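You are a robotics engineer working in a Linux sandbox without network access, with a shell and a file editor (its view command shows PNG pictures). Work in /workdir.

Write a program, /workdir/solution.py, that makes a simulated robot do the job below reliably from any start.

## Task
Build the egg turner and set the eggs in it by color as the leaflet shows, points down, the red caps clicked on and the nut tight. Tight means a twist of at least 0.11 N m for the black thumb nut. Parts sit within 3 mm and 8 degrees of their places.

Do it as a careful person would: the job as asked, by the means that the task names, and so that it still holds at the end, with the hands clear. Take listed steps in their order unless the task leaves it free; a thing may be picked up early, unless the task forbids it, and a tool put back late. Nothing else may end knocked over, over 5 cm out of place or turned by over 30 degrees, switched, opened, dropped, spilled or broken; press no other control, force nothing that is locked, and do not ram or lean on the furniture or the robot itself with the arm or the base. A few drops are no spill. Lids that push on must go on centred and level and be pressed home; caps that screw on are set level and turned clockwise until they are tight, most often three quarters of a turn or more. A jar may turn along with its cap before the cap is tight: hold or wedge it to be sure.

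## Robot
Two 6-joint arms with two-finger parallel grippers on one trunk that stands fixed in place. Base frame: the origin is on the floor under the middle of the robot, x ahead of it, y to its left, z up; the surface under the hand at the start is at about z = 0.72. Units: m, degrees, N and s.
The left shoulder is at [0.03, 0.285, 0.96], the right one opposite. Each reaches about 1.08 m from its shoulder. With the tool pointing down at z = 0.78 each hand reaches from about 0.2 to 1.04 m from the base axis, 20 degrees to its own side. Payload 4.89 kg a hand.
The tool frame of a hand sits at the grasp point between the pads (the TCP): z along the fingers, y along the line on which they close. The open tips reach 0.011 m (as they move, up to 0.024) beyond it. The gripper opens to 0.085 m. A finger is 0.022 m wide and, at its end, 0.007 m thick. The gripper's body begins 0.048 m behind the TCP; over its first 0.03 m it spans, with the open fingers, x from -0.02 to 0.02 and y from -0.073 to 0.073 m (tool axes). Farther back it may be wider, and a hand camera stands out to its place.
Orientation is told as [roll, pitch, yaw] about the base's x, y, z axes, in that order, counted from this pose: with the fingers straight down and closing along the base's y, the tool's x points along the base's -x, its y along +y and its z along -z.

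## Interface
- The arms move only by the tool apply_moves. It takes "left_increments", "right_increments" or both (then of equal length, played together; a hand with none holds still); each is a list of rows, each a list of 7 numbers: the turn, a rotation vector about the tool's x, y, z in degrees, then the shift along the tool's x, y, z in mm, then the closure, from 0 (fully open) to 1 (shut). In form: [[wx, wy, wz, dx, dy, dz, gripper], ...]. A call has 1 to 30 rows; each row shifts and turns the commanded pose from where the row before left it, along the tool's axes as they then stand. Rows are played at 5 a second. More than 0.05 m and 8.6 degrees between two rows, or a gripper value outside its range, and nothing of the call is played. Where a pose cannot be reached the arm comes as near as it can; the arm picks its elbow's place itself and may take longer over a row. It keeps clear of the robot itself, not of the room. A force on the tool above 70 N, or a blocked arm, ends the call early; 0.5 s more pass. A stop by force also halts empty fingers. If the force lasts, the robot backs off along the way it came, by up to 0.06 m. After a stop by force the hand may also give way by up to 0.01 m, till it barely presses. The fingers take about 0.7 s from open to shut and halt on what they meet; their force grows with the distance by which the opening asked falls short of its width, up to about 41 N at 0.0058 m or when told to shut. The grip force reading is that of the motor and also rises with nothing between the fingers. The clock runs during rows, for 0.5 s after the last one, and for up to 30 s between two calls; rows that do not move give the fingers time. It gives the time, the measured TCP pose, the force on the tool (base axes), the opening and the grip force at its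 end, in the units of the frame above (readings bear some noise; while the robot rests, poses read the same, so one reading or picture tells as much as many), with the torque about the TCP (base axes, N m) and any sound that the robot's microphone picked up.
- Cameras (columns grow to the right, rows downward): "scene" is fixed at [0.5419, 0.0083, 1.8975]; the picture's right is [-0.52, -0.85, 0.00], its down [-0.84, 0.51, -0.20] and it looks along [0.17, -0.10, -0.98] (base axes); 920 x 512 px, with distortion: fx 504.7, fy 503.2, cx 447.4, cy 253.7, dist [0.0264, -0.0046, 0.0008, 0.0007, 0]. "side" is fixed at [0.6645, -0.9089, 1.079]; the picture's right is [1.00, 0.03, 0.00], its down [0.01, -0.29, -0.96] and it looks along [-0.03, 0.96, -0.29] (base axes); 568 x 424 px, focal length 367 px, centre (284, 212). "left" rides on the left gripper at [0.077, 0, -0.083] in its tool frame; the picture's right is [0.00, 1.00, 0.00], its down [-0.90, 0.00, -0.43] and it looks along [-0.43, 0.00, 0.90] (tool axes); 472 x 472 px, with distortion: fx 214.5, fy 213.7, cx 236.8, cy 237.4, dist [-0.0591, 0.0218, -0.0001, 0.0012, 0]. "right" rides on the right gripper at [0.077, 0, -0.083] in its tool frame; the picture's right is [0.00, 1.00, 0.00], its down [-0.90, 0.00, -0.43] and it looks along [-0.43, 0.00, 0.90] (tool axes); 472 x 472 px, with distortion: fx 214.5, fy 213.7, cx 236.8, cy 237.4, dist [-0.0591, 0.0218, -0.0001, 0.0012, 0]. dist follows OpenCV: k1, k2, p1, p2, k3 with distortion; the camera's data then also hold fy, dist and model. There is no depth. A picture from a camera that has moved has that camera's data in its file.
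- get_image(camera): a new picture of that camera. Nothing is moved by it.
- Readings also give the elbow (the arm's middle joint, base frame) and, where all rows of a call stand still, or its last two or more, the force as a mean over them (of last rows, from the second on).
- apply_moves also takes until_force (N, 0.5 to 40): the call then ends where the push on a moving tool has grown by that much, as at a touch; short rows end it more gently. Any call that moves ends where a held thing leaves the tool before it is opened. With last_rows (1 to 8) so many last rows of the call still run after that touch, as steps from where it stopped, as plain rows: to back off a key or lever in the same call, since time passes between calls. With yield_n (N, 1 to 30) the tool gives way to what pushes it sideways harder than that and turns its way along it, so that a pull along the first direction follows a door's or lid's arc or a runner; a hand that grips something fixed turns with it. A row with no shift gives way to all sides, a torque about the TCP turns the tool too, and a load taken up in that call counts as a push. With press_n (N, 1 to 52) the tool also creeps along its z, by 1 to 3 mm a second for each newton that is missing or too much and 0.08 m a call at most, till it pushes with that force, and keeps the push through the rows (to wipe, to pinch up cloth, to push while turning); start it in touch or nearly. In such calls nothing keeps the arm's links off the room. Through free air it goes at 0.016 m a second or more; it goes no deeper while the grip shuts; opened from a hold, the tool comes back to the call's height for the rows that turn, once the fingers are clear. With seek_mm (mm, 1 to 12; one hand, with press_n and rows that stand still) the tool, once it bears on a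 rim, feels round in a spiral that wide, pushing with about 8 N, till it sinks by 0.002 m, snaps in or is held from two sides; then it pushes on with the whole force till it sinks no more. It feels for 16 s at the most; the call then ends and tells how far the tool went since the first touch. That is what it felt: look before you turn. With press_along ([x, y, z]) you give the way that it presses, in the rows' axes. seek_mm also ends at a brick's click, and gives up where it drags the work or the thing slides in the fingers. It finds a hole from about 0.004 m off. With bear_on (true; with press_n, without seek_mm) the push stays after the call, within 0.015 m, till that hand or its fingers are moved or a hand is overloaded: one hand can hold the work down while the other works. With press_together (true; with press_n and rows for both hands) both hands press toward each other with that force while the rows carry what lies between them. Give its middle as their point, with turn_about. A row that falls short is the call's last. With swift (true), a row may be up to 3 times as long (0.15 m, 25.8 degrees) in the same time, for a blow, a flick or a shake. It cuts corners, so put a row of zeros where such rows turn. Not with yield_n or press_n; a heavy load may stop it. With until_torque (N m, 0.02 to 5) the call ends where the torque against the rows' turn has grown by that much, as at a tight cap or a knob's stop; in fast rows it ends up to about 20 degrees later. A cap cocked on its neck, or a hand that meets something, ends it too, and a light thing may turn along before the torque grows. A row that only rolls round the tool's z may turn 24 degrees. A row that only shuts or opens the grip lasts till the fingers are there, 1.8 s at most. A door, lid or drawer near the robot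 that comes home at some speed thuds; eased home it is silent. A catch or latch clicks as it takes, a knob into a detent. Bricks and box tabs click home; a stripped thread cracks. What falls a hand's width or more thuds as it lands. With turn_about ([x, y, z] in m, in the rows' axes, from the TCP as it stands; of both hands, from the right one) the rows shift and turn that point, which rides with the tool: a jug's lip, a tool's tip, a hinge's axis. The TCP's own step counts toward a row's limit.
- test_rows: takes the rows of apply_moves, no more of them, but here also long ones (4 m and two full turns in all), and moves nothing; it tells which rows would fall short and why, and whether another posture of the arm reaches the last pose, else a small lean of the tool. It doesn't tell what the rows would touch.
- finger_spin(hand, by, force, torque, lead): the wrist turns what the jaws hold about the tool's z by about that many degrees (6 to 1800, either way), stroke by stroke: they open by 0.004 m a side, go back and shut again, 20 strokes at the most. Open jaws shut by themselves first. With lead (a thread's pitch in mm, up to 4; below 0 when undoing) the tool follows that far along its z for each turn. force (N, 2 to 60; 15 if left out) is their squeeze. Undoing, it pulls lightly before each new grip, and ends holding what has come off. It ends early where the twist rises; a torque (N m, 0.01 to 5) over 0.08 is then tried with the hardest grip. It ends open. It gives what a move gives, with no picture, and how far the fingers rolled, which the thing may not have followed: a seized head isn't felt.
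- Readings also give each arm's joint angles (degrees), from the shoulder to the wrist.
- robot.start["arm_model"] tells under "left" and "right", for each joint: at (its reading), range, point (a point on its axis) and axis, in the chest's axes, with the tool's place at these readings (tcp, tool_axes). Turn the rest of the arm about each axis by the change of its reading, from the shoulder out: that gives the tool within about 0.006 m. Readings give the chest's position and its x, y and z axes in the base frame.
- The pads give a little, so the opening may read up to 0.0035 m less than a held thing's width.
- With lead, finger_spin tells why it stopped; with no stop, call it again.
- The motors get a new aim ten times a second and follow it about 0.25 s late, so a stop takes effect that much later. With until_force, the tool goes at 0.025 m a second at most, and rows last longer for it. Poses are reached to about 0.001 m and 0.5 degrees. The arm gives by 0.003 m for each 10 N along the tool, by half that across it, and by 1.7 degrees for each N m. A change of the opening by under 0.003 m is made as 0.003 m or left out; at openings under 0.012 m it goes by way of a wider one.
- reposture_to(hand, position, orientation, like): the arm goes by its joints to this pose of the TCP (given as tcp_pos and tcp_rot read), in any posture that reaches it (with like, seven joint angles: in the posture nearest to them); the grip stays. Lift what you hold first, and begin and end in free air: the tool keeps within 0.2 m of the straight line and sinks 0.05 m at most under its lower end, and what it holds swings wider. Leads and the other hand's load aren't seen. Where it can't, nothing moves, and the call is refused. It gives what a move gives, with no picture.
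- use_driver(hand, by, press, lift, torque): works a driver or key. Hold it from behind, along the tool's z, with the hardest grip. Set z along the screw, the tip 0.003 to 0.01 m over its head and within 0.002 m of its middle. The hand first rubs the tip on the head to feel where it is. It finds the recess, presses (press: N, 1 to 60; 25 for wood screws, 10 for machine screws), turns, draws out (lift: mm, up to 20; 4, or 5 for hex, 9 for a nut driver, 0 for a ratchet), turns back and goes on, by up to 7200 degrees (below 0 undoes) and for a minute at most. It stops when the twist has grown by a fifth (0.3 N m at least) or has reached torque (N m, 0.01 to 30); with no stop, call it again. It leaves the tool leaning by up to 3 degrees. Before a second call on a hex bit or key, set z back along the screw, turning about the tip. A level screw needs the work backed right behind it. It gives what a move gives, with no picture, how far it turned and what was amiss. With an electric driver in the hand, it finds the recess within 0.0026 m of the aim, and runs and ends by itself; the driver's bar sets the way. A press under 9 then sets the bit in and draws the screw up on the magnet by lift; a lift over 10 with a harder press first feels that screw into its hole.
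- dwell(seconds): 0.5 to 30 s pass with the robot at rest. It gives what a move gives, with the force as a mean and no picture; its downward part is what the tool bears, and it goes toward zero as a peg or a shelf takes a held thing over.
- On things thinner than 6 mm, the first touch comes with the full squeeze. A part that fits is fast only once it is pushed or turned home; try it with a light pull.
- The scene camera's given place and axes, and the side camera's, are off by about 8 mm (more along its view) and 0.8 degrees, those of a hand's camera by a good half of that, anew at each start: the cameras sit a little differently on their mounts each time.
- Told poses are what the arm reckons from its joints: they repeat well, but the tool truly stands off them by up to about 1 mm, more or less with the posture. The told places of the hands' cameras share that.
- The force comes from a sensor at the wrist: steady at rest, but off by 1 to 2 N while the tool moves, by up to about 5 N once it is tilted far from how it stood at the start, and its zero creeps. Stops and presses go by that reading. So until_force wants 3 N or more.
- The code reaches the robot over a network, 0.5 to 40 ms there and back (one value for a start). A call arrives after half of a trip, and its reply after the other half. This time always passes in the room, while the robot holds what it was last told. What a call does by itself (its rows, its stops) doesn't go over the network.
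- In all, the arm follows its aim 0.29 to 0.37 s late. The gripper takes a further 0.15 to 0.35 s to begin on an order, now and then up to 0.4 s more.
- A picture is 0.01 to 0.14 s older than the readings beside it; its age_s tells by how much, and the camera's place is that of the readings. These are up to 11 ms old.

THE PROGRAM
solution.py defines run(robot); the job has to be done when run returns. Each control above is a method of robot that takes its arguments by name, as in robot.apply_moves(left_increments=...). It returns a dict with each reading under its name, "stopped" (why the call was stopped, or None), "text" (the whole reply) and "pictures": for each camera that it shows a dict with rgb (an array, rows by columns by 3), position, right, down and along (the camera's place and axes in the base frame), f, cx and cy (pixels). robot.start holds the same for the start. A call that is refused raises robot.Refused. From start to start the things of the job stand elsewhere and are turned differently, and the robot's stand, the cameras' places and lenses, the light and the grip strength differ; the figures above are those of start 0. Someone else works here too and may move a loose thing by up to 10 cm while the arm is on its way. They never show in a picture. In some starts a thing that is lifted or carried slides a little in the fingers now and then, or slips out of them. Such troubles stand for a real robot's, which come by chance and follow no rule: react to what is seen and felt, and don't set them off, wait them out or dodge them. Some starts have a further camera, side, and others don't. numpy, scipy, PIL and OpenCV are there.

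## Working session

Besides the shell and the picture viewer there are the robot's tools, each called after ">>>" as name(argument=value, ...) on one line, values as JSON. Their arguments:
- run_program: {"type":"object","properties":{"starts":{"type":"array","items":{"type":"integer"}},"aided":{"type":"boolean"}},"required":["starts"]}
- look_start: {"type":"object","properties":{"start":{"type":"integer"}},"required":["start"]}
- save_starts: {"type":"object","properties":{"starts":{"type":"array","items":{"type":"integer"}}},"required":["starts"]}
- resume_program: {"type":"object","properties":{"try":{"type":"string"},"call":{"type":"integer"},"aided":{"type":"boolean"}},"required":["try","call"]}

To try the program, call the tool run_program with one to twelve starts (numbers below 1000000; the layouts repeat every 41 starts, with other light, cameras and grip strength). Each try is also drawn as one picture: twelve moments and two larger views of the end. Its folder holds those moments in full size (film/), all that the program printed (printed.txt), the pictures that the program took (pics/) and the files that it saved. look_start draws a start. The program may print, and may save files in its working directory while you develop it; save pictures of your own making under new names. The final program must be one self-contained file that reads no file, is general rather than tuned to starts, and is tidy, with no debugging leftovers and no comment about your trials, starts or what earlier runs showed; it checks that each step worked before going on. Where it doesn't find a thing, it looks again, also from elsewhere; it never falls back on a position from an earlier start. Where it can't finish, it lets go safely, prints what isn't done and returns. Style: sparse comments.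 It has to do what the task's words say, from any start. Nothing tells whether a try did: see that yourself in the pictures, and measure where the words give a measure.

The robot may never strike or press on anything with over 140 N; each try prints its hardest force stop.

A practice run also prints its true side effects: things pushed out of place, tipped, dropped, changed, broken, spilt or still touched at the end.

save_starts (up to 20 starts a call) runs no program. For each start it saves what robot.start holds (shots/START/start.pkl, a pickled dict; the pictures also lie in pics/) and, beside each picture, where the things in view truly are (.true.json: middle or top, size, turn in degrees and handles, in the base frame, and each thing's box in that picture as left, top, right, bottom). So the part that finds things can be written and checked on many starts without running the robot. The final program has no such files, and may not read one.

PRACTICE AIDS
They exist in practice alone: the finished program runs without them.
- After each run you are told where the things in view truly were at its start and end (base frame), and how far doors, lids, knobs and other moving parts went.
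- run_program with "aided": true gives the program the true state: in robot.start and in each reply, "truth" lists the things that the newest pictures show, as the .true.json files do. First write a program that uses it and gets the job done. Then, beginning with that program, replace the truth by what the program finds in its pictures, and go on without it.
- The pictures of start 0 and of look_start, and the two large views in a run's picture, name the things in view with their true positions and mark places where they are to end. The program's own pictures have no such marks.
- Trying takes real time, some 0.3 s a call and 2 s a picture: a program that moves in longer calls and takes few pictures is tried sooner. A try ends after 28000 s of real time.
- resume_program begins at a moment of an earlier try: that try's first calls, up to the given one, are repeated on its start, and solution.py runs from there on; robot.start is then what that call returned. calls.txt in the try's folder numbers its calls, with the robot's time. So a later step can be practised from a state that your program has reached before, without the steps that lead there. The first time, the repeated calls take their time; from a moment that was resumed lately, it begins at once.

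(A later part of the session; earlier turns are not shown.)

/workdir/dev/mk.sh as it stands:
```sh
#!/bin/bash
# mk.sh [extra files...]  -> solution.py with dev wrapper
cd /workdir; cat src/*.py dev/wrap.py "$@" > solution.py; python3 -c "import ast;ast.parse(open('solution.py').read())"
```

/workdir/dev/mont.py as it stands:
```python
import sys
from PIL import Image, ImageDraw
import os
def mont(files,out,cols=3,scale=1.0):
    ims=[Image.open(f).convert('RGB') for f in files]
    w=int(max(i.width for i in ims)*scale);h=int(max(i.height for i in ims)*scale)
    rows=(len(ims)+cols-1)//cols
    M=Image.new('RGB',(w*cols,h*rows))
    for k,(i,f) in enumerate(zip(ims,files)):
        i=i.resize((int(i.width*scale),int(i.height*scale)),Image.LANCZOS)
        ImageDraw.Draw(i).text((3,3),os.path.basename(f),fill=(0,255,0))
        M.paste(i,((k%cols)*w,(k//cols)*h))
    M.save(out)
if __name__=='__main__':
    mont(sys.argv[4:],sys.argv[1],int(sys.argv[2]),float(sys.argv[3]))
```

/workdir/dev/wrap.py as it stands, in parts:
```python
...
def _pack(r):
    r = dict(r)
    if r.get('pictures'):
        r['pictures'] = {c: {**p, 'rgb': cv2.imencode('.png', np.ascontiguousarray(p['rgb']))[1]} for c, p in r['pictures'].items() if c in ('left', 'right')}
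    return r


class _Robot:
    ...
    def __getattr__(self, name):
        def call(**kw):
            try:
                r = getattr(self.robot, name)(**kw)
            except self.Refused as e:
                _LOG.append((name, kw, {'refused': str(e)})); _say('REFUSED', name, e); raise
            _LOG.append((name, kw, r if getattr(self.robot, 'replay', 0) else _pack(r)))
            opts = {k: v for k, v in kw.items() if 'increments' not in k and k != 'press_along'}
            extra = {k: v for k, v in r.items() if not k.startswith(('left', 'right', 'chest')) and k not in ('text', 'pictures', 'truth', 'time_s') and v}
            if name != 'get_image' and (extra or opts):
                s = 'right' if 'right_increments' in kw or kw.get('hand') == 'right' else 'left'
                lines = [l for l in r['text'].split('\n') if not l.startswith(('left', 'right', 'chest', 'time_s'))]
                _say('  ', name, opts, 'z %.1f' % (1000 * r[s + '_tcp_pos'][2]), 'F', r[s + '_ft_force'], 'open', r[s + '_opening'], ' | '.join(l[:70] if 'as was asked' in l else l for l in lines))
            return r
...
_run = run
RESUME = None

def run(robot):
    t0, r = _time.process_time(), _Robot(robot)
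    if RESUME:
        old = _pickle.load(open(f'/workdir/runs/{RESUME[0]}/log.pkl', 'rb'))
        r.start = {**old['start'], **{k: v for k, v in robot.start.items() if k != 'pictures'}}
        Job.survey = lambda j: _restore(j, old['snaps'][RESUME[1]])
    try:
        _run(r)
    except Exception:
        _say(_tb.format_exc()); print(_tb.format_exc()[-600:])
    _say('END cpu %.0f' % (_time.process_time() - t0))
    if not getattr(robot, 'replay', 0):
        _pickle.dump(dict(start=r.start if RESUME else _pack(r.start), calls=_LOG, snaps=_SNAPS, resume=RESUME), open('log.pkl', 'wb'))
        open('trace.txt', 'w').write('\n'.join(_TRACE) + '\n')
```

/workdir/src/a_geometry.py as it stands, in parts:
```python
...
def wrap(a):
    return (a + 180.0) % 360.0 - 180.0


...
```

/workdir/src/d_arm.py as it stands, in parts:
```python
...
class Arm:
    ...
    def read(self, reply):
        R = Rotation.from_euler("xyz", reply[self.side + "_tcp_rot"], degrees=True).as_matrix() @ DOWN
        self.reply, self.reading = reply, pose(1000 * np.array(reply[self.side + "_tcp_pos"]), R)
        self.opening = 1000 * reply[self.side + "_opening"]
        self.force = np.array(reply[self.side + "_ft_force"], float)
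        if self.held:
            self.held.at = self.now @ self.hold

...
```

>>> run_program(starts=[5,0], aided=true)

```text
start 5: the program ran to its end; ended at 618 s after 319 calls; force stops 0; side effects: none; picture: runs/007_start5/film.png
truly, at the start (base frame, m): yellow egg cradle middle [0.731, 0.297, 0.752], turned -100.0 degrees; yellow egg cradle middle [0.728, 0.391, 0.752], turned -89.0 degrees; yellow egg cradle middle [0.7, 0.464, 0.752], turned -96.0 degrees; turner motor middle [0.899, -0.428, 0.758], turned -121.0 degrees; blue link bar middle [0.701, 0.589, 0.731], turned -36.0 degrees; brown setting egg middle [0.814, -0.159, 0.748], turned 68.0 degrees; brown setting egg middle [0.764, -0.387, 0.748], turned -101.0 degrees; blue setting egg middle [0.633, -0.11, 0.758], turned -94.0 degrees; blue setting egg middle [0.828, -0.247, 0.748], turned 129.0 degrees; white setting egg middle [0.708, -0.114, 0.758], turned -94.0 degrees; white setting egg middle [0.628, -0.184, 0.758], turned -94.0 degrees; red pin cap middle [0.844, 0.061, 0.728], turned -39.0 degrees; red pin cap middle [0.829, -0.012, 0.728], turned -115.0 degrees; red pin cap middle [0.792, -0.091, 0.728], turned 131.0 degrees; black thumb nut middle [0.601, -0.355, 0.727], turned -55.0 degrees; egg turner frame middle [0.69, 0.1, 0.751], turned -90.0 degrees
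truly, at the end (base frame, m): yellow egg cradle middle [0.691, 0.065, 0.772], turned -90.0 degrees; yellow egg cradle middle [0.689, 0.135, 0.772], turned -90.0 degrees; yellow egg cradle middle [0.689, 0.205, 0.772], turned -90.0 degrees; turner motor middle [0.765, -0.005, 0.766], turned -89.0 degrees; blue link bar middle [0.764, 0.1, 0.797], turned -89.0 degrees; brown setting egg middle [0.726, 0.205, 0.763], turned 84.0 degrees; brown setting egg middle [0.652, 0.205, 0.763], turned -56.0 degrees; blue setting egg middle [0.726, 0.135, 0.763], turned -79.0 degrees; blue setting egg middle [0.652, 0.136, 0.763], turned 157.0 degrees; white setting egg middle [0.728, 0.065, 0.763], turned -81.0 degrees; white setting egg middle [0.654, 0.065, 0.763], turned -85.0 degrees; red pin cap middle [0.766, 0.065, 0.802], turned -30.0 degrees; red pin cap middle [0.764, 0.205, 0.802], turned -98.0 degrees; red pin cap middle [0.764, 0.135, 0.802], turned 153.0 degrees; black thumb nut middle [0.765, -0.005, 0.801], turned -34.0 degrees; long white divider middle [0.72, -0.759, 0.75], turned 0.0 degrees

start 0: the program ran to its end; ended at 164 s after 108 calls; force stops 0; side effects: turner motor is still touched; picture: runs/007_start0/film.png
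truly, at the start (base frame, m): yellow egg cradle middle [0.742, 0.21, 0.752], turned -94.0 degrees; yellow egg cradle middle [0.818, 0.305, 0.752], turned -86.0 degrees; yellow egg cradle middle [0.726, 0.503, 0.752], turned -79.0 degrees; turner motor middle [1.02, -0.289, 0.758], turned 98.0 degrees; blue link bar middle [0.922, 0.406, 0.731], turned -167.0 degrees; brown setting egg middle [0.803, -0.295, 0.758], turned -90.0 degrees; brown setting egg middle [0.52, -0.302, 0.748], turned 93.0 degrees; blue setting egg middle [0.728, -0.22, 0.758], turned -90.0 degrees; blue setting egg middle [0.803, -0.37, 0.758], turned -90.0 degrees; white setting egg middle [0.868, -0.268, 0.748], turned 109.0 degrees; white setting egg middle [0.575, -0.201, 0.748], turned -72.0 degrees; red pin cap middle [0.96, -0.019, 0.728], turned 59.0 degrees; red pin cap middle [0.926, -0.107, 0.728], turned -85.0 degrees; red pin cap middle [0.947, -0.164, 0.728], turned 133.0 degrees; black thumb nut middle [0.883, -0.374, 0.727], turned 156.0 degrees; six-cup egg board middle [0.765, -0.295, 0.732], turned -90.0 degrees
truly, at the end (base frame, m): yellow egg cradle middle [0.79, -0.035, 0.772], turned -90.0 degrees; yellow egg cradle middle [0.789, 0.035, 0.772], turned -90.0 degrees; yellow egg cradle middle [0.79, 0.105, 0.772], turned -90.0 degrees; turner motor middle [0.864, -0.106, 0.788], turned 90.0 degrees; blue link bar middle [0.922, 0.406, 0.731], turned -167.0 degrees; brown setting egg middle [0.803, -0.295, 0.758], turned -90.0 degrees; brown setting egg middle [0.52, -0.302, 0.748], turned 93.0 degrees; blue setting egg middle [0.728, -0.22, 0.758], turned -90.0 degrees; blue setting egg middle [0.803, -0.37, 0.758], turned -90.0 degrees; white setting egg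 middle [0.868, -0.268, 0.748], turned 109.0 degrees; white setting egg middle [0.575, -0.201, 0.748], turned -72.0 degrees; red pin cap middle [0.96, -0.019, 0.728], turned 59.0 degrees; red pin cap middle [0.926, -0.107, 0.728], turned -85.0 degrees; red pin cap middle [0.947, -0.164, 0.728], turned 133.0 degrees; black thumb nut middle [0.883, -0.374, 0.727], turned 156.0 degrees; egg turner frame middle [0.789, 0.0, 0.751], turned -90.0 degrees
motor: the motor didn't go in
40, in g
    r = f(self, *a, **k)
  File "solution.py", line 1535, in attempt
    step.thing = self.carry(plan, step)
                 ~~~~~~~~~~^^^^^^^^^^^^
  File "solution.py", line 1504, in carry
    self.put(plan.arm, goal, plan.pinch.width)
    ~~~~~~~~^^^^^^^^^^^^^^^^^^^^^^^^^^^^^^^^^^
  File "solution.py", line 1640, in g
    r = f(self, *a, **k)
  File "solution.py", line 1492, in put
    self.insert(arm, goal, index)
    ~~~~~~~~~~~^^^^^^^^^^^^^^^^^^
  File "solution.py", line 1484, in insert
    raise Mishap(f"the {kind.name} didn't go in")
<run_path>.Mishap: the motor didn't go in
```

```bash
cd /workdir; cut -c1-230 runs/007_start5/trace.txt | head -150
```

```text
cut: runs/007_start5/trace.txt: No such file or directory
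```

View /workdir/runs/007_start5/film.png

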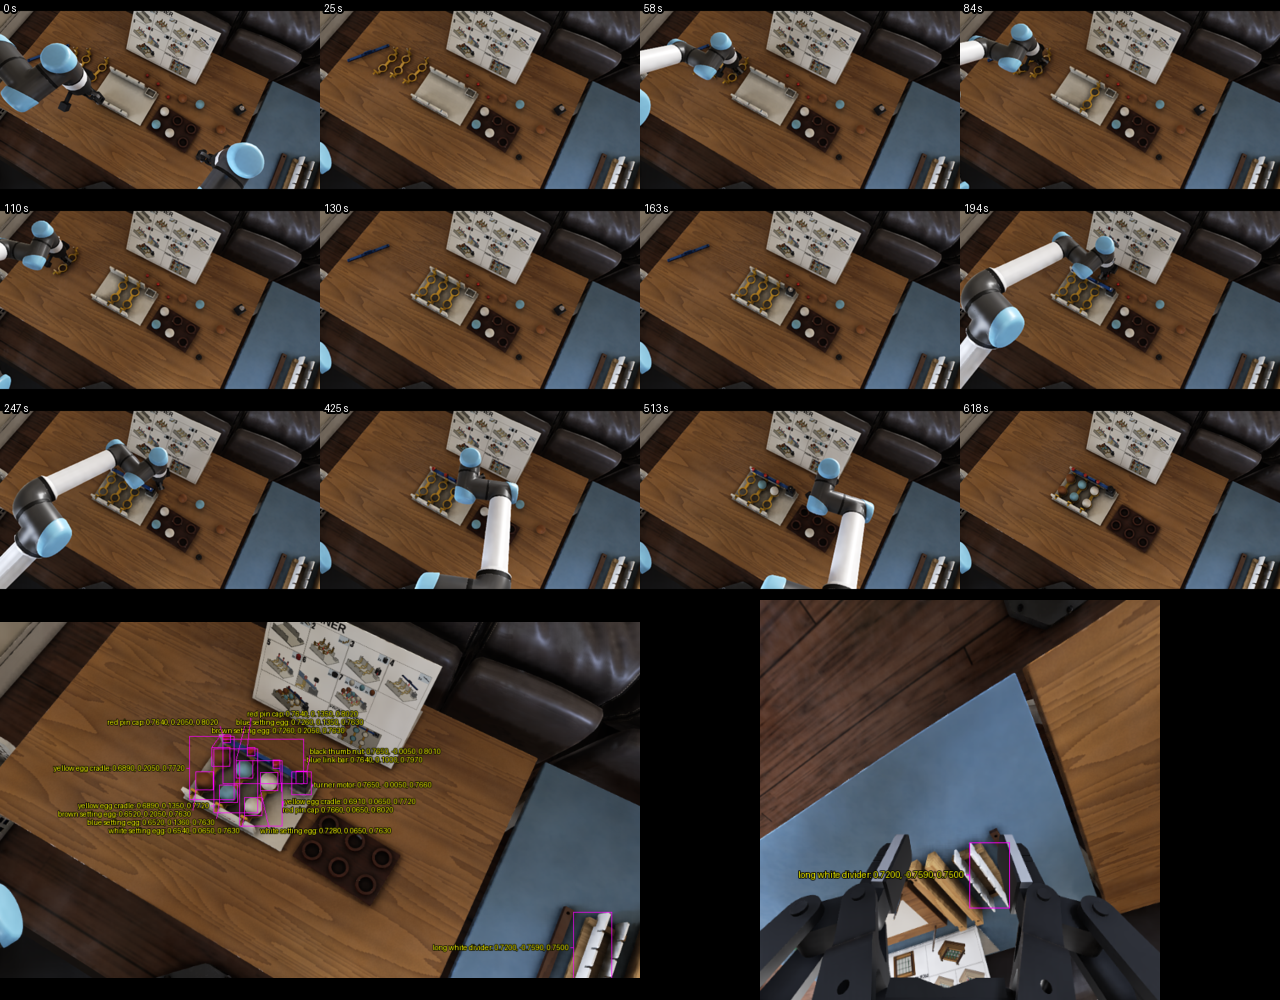

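```bash
cd /workdir; ls -la runs/007_start5 runs/007_start0; cat runs/007_start5/printed.txt
```

```text
runs/007_start0:
total 1636
drwxr-xr-x  4 agent agent    4096 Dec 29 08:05 .
drwxr-xr-x 13 agent agent    4096 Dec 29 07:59 ..
-rw-r--r--  1 agent agent    2358 Jan  1  1970 calls.txt
drwxr-xr-x  2 agent agent    4096 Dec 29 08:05 film
-rw-r--r--  1 agent agent 1566894 Jan  1  1970 film.png
drwxr-xr-x  2 agent agent    4096 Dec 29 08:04 pics
-rw-r--r--  1 agent agent     631 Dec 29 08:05 printed.txt
-rw-r--r--  1 agent agent   79206 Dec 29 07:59 solution.py

runs/007_start5:
total 1668
drwxr-xr-x  4 agent agent    4096 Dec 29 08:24 .
drwxr-xr-x 13 agent agent    4096 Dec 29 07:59 ..
-rw-r--r--  1 agent agent    7309 Jan  1  1970 calls.txt
drwxr-xr-x  2 agent agent    4096 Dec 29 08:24 film
-rw-r--r--  1 agent agent 1593177 Jan  1  1970 film.png
drwxr-xr-x  2 agent agent   12288 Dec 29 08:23 pics
-rw-r--r--  1 agent agent       0 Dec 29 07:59 printed.txt
-rw-r--r--  1 agent agent   79206 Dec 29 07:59 solution.py
```

```bash
cd /workdir; python3 - <<'EOF'
s=open('dev/wrap.py').read()
s=s.replace("r if getattr(self.robot, 'replay', 0) else _pack(r)","r if REPLAY else _pack(r)").replace("if not getattr(robot, 'replay', 0):","if not REPLAY:").replace("RESUME = None","RESUME = REPLAY = None")
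open('dev/wrap.py','w').write(s)
EOF
awk '{printf "%s:%s%s ", $1,$2,($4=="apply_moves"?"":substr($4,1,1))}' runs/007_start5/calls.txt; echo; ls runs/007_start0/pics | tr '\n' ' '
```

```text
1:1.8 2:1.8g 3:1.9g 4:5.7 5:5.7g 6:5.8g 7:8.3 8:10.9 9:10.9g 10:13.4 11:13.4g 12:16.0 13:16.0g 14:24.8 15:28.9 16:28.9g 17:31.5 18:31.5g 19:34.0 20:34.1g 21:52.2 22:52.2g 23:53.6 24:56.5 25:57.8 26:58.9 27:59.0g 28:62.4 29:62.4g 30:64.7 31:64.7g 32:65.8 33:66.7 34:67.6 35:68.5 36:72.6 37:74.4 38:75.5 39:75.5g 40:78.0 41:78.0g 42:79.4 43:82.3 44:83.7 45:84.8 46:84.8g 47:87.2 48:87.3g 49:88.5 50:88.6g 51:89.7 52:90.6 53:91.5 54:92.4 55:96.7 56:98.5 57:99.6 58:99.6g 59:103.1 60:103.1g 61:105.4 62:108.3 63:109.8 64:110.9 65:110.9g 66:113.6 67:113.6g 68:114.9 69:114.9g 70:116.1 71:117.0 72:117.9 73:118.8 74:123.3 75:124.6 76:125.7 77:125.7g 78:130.4 79:135.0 80:135.0g 81:136.3 82:139.3 83:141.5 84:142.6 85:142.6g 86:146.8 87:146.8g 88:148.2 89:148.2g 90:149.4 91:150.3 92:151.2 93:152.2 94:154.7 95:156.4 96:157.5 97:157.6g 98:163.1 99:166.9 100:166.9g 101:168.2 102:171.1 103:172.6 104:173.7 105:173.8g 106:177.5 107:177.5g 108:178.8 109:178.8g 110:179.9 111:180.8 112:181.7 113:182.6 114:185.3 115:186.7 116:187.8 117:187.8g 118:189.8 119:189.8g 120:191.1 121:194.0 122:195.4 123:196.5 124:196.5g 125:198.3 126:198.4g 127:199.6 128:199.6g 129:200.7 130:201.7 131:202.6 132:203.5 133:205.8 134:208.5 135:210.6 136:211.7 137:211.8g 138:214.9 139:214.9g 140:216.4 141:219.3 142:220.9 143:222.0 144:222.0g 145:225.3 146:225.3g 147:226.7 148:226.7g 149:227.9 150:228.8 151:229.7 152:230.6 153:233.0 154:235.7 155:237.9 156:239.0 157:239.0g 158:242.5 159:242.5g 160:244.1 161:247.0 162:248.5 163:249.6 164:249.6g 165:252.5 166:252.5g 167:253.8 168:253.8g 169:254.8 170:255.8 171:256.7 172:257.6 173:259.0 174:261.7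 175:263.9 176:265.0 177:265.0g 178:270.1 179:273.8 180:273.8g 181:275.3 182:278.2 183:279.8 184:280.9 185:280.9g 186:285.1 187:285.1g 188:287.3 189:287.3g 190:288.4 191:289.3 192:290.2 193:291.1 194:292.6 195:359.5f 196:425.0f 197:460.6f 198:461.5 199:462.6 200:462.6g 201:465.6 202:465.6g 203:467.0 204:469.9 205:471.4 206:472.6 207:472.6g 208:475.4 209:475.4g 210:476.7 211:476.7g 212:477.8 213:478.7 214:479.6 215:480.6 216:483.5 217:484.8 218:485.9 219:485.9g 220:488.6 221:488.6g 222:490.0 223:492.9 224:494.2 225:495.3 226:495.4g 227:498.3 228:498.3g 229:499.6 230:499.6g 231:500.7 232:501.6 233:502.5 234:503.8 235:506.7 236:508.0 237:509.1 238:509.1g 239:512.8 240:512.8g 241:515.1 242:515.1g 243:516.8 244:519.8 245:521.1 246:522.2 247:522.2g 248:526.2 249:526.2g 250:527.5 251:527.5g 252:528.6 253:529.5 254:530.5 255:531.4 256:534.3 257:535.6 258:536.7 259:536.7g 260:539.8 261:539.8g 262:541.3 263:544.2 264:545.5 265:546.6 266:546.7g 267:548.8 268:548.8g 269:550.1 270:550.1g 271:551.4 272:551.4g 273:552.5 274:553.5 275:554.4 276:555.3 277:558.2 278:559.5 279:560.6 280:560.7g 281:563.4 282:563.4g 283:565.0 284:568.0 285:569.3 286:570.4 287:570.4g 288:574.8 289:574.8g 290:576.2 291:576.2g 292:577.3 293:578.2 294:579.1 295:580.1 296:583.0 297:584.3 298:585.4 299:585.4g 300:589.0 301:589.0g 302:590.6 303:593.5 304:594.8 305:596.0 306:596.0g 307:601.3 308:601.3g 309:602.7 310:602.7g 311:603.8 312:604.7 313:605.6 314:606.5 315:609.5 316:610.6 317:611.7 318:611.7g 319:618.0 
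000_left.json 000_left.png 000_right.json 000_right.png 000_scene.json 000_scene.png 000_side.json 000_side.png 002_left.json 002_left.png 003_right.json 003_right.png 006_left.json 006_left.png 007_right.json 007_right.png 011_right.json 011_right.png 013_right.json 013_right.png 016_right.json 016_right.png 020_left.json 020_left.png 023_left.json 023_left.png 025_left.json 025_left.png 028_left.json 028_left.png 034_left.json 034_left.png 036_left.json 036_left.png 038_left.json 038_left.png 048_left.json 048_left.png 050_left.json 050_left.png 057_left.json 057_left.png 059_left.json 059_left.png 061_left.json 061_left.png 070_left.json 070_left.png 073_left.json 073_left.png 079_left.json 079_left.png 081_left.json 081_left.png 084_left.json 084_left.png 093_left.json 093_left.png 097_right.json 097_right.png 103_right.json 103_right.png 105_right.json 105_right.png 107_right.json 107_right.png 115_right.json 115_right.png 123_right.json 123_right.png 
```

```bash
cd /workdir; ls runs/007_start0/pics/*.png | tail -9; tail -24 runs/007_start0/calls.txt | tr '\n' ';'; python3 dev/mont.py /tmp/a.png 3 1.1 runs/007_start0/pics/{097,103,105,107,115,123}_right.png
```

```text
runs/007_start0/pics/081_left.png
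runs/007_start0/pics/084_left.png
runs/007_start0/pics/093_left.png
runs/007_start0/pics/097_right.png
runs/007_start0/pics/103_right.png
runs/007_start0/pics/105_right.png
runs/007_start0/pics/107_right.png
runs/007_start0/pics/115_right.png
runs/007_start0/pics/123_right.png
85 144.0 s apply_moves;86 144.0 s get_image;87 145.4 s apply_moves;88 145.4 s get_image;89 146.5 s apply_moves;90 147.4 s apply_moves;91 148.3 s apply_moves;92 149.2 s apply_moves;93 150.6 s apply_moves;94 151.5 s apply_moves;95 151.5 s get_image;96 152.7 s apply_moves;97 153.6 s apply_moves;98 154.5 s apply_moves;99 155.4 s apply_moves;100 156.7 s apply_moves;101 157.6 s apply_moves;102 157.6 s get_image;103 159.0 s apply_moves;104 159.9 s apply_moves;105 160.8 s apply_moves;106 161.7 s apply_moves;107 163.1 s apply_moves;108 164.0 s apply_moves;
```

View /tmp/a.png

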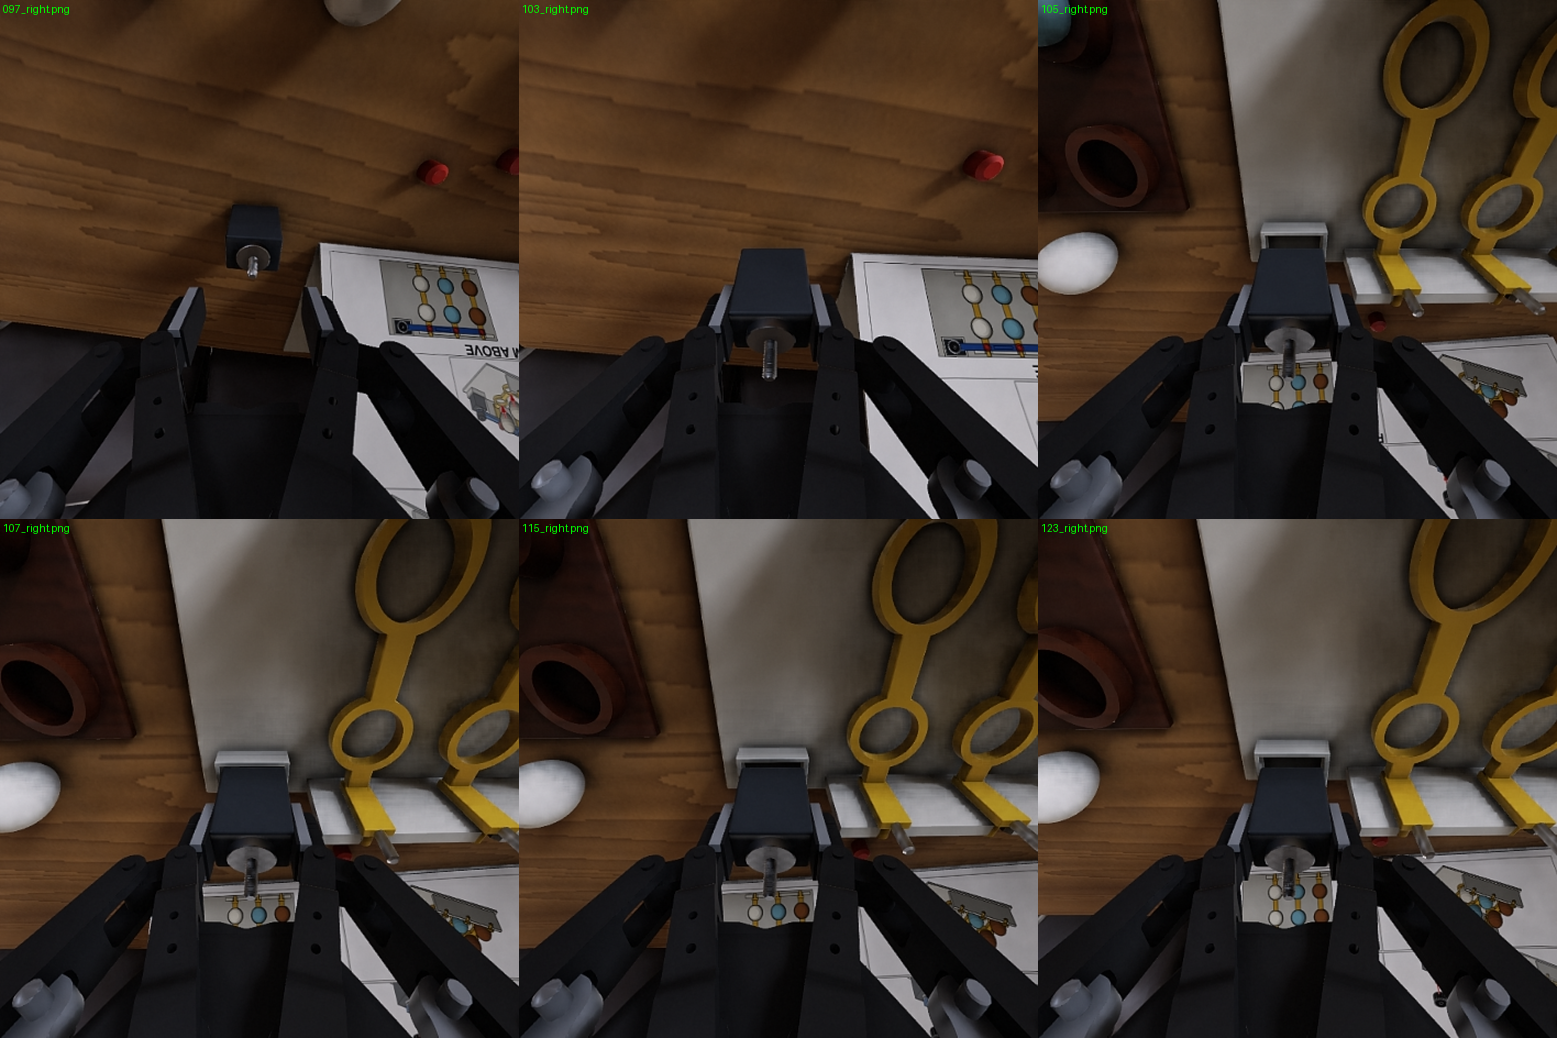

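```bash
cd /workdir; sed -i 's/_say(_tb.format_exc()); print(_tb.format_exc()\[-600:\])/_say(_tb.format_exc()); print(_tb.format_exc()[-200:])/' dev/wrap.py; dev/mk.sh
```

```text
(no output)
```

>>> run_program(starts=[21,0], aided=true)

```text
start 21: the program ran to its end; ended at 112 s after 79 calls; force stops 0; side effects: turner cradle2 is still touched; picture: runs/008_start21/film.png
truly, at the start (base frame, m): yellow egg cradle middle [0.795, 0.244, 0.752], turned 88.0 degrees; yellow egg cradle middle [0.584, 0.054, 0.752], turned 157.0 degrees; yellow egg cradle middle [0.861, 0.347, 0.752], turned -83.0 degrees; turner motor middle [1.004, -0.361, 0.758], turned -150.0 degrees; blue link bar middle [0.904, 0.471, 0.731], turned 145.0 degrees; brown setting egg middle [0.803, -0.295, 0.758], turned -90.0 degrees; brown setting egg middle [0.559, -0.312, 0.748], turned -138.0 degrees; blue setting egg middle [0.633, -0.191, 0.748], turned -101.0 degrees; blue setting egg middle [0.929, -0.447, 0.748], turned -2.0 degrees; white setting egg middle [0.782, -0.163, 0.741], turned 131.0 degrees; white setting egg middle [0.728, -0.295, 0.758], turned -90.0 degrees; red pin cap middle [0.948, -0.161, 0.728], turned -140.0 degrees; red pin cap middle [0.896, -0.193, 0.728], turned -65.0 degrees; red pin cap middle [1.009, -0.237, 0.728], turned -135.0 degrees; black thumb nut middle [0.738, -0.492, 0.727], turned -177.0 degrees; six-cup egg board middle [0.765, -0.295, 0.732], turned -90.0 degrees
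truly, at the end (base frame, m): yellow egg cradle middle [0.697, 0.239, 0.752], turned 87.0 degrees; yellow egg cradle middle [0.795, -0.037, 0.82], turned -90.0 degrees; yellow egg cradle middle [0.8, -0.037, 0.774], turned -88.0 degrees; turner motor middle [1.004, -0.361, 0.758], turned -150.0 degrees; blue link bar middle [0.904, 0.471, 0.731], turned 145.0 degrees; brown setting egg middle [0.803, -0.295, 0.758], turned -90.0 degrees; brown setting egg middle [0.559, -0.312, 0.748], turned -138.0 degrees; blue setting egg middle [0.633, -0.191, 0.748], turned -101.0 degrees; blue setting egg middle [0.929, -0.447, 0.748], turned -2.0 degrees; white setting egg middle [0.783, -0.165, 0.741], turned 131.0 degrees; white setting egg middle [0.728, -0.295, 0.758], turned -90.0 degrees; red pin cap middle [0.948, -0.161, 0.728], turned -140.0 degrees; red pin cap middle [0.896, -0.193, 0.728], turned -65.0 degrees; red pin cap middle [1.009, -0.237, 0.728], turned -135.0 degrees; black thumb nut middle [0.738, -0.492, 0.727], turned -177.0 degrees; egg turner frame middle [0.798, -0.002, 0.751], turned -88.0 degrees
cradle 1: the cradle slipped out
cradle 1: the cradle didn't go in
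self.insert(arm, goal, index)
    ~~~~~~~~~~~^^^^^^^^^^^^^^^^^^
  File "solution.py", line 1484, in insert
    raise Mishap(f"the {kind.name} didn't go in")
<run_path>.Mishap: the cradle didn't go in

start 0: the program ran to its end; ended at 570 s after 332 calls; force stops 0; side effects: none; picture: runs/008_start0/film.png
truly, at the start (base frame, m): yellow egg cradle middle [0.742, 0.21, 0.752], turned -94.0 degrees; yellow egg cradle middle [0.818, 0.305, 0.752], turned -86.0 degrees; yellow egg cradle middle [0.726, 0.503, 0.752], turned -79.0 degrees; turner motor middle [1.02, -0.289, 0.758], turned 98.0 degrees; blue link bar middle [0.922, 0.406, 0.731], turned -167.0 degrees; brown setting egg middle [0.803, -0.295, 0.758], turned -90.0 degrees; brown setting egg middle [0.52, -0.302, 0.748], turned 93.0 degrees; blue setting egg middle [0.728, -0.22, 0.758], turned -90.0 degrees; blue setting egg middle [0.803, -0.37, 0.758], turned -90.0 degrees; white setting egg middle [0.868, -0.268, 0.748], turned 109.0 degrees; white setting egg middle [0.575, -0.201, 0.748], turned -72.0 degrees; red pin cap middle [0.96, -0.019, 0.728], turned 59.0 degrees; red pin cap middle [0.926, -0.107, 0.728], turned -85.0 degrees; red pin cap middle [0.947, -0.164, 0.728], turned 133.0 degrees; black thumb nut middle [0.883, -0.374, 0.727], turned 156.0 degrees; six-cup egg board middle [0.765, -0.295, 0.732], turned -90.0 degrees
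truly, at the end (base frame, m): yellow egg cradle middle [0.79, -0.035, 0.772], turned -90.0 degrees; yellow egg cradle middle [0.79, 0.035, 0.772], turned -90.0 degrees; yellow egg cradle middle [0.789, 0.105, 0.772], turned -90.0 degrees; turner motor middle [0.865, -0.105, 0.766], turned 90.0 degrees; blue link bar middle [0.864, 0.0, 0.797], turned 90.0 degrees; brown setting egg middle [0.752, 0.105, 0.763], turned -63.0 degrees; brown setting egg middle [0.826, 0.105, 0.763], turned 123.0 degrees; blue setting egg middle [0.827, 0.035, 0.763], turned -80.0 degrees; blue setting egg middle [0.754, 0.036, 0.763], turned -63.0 degrees; white setting egg middle [0.827, -0.035, 0.763], turned 129.0 degrees; white setting egg middle [0.753, -0.035, 0.763], turned -55.0 degrees; red pin cap middle [0.864, 0.105, 0.802], turned 72.0 degrees; red pin cap middle [0.865, 0.035, 0.802], turned -31.0 degrees; red pin cap middle [0.865, -0.035, 0.802], turned 143.0 degrees; black thumb nut middle [0.865, -0.105, 0.803], turned -35.0 degrees
link bar: the fingers missed the link bar
```

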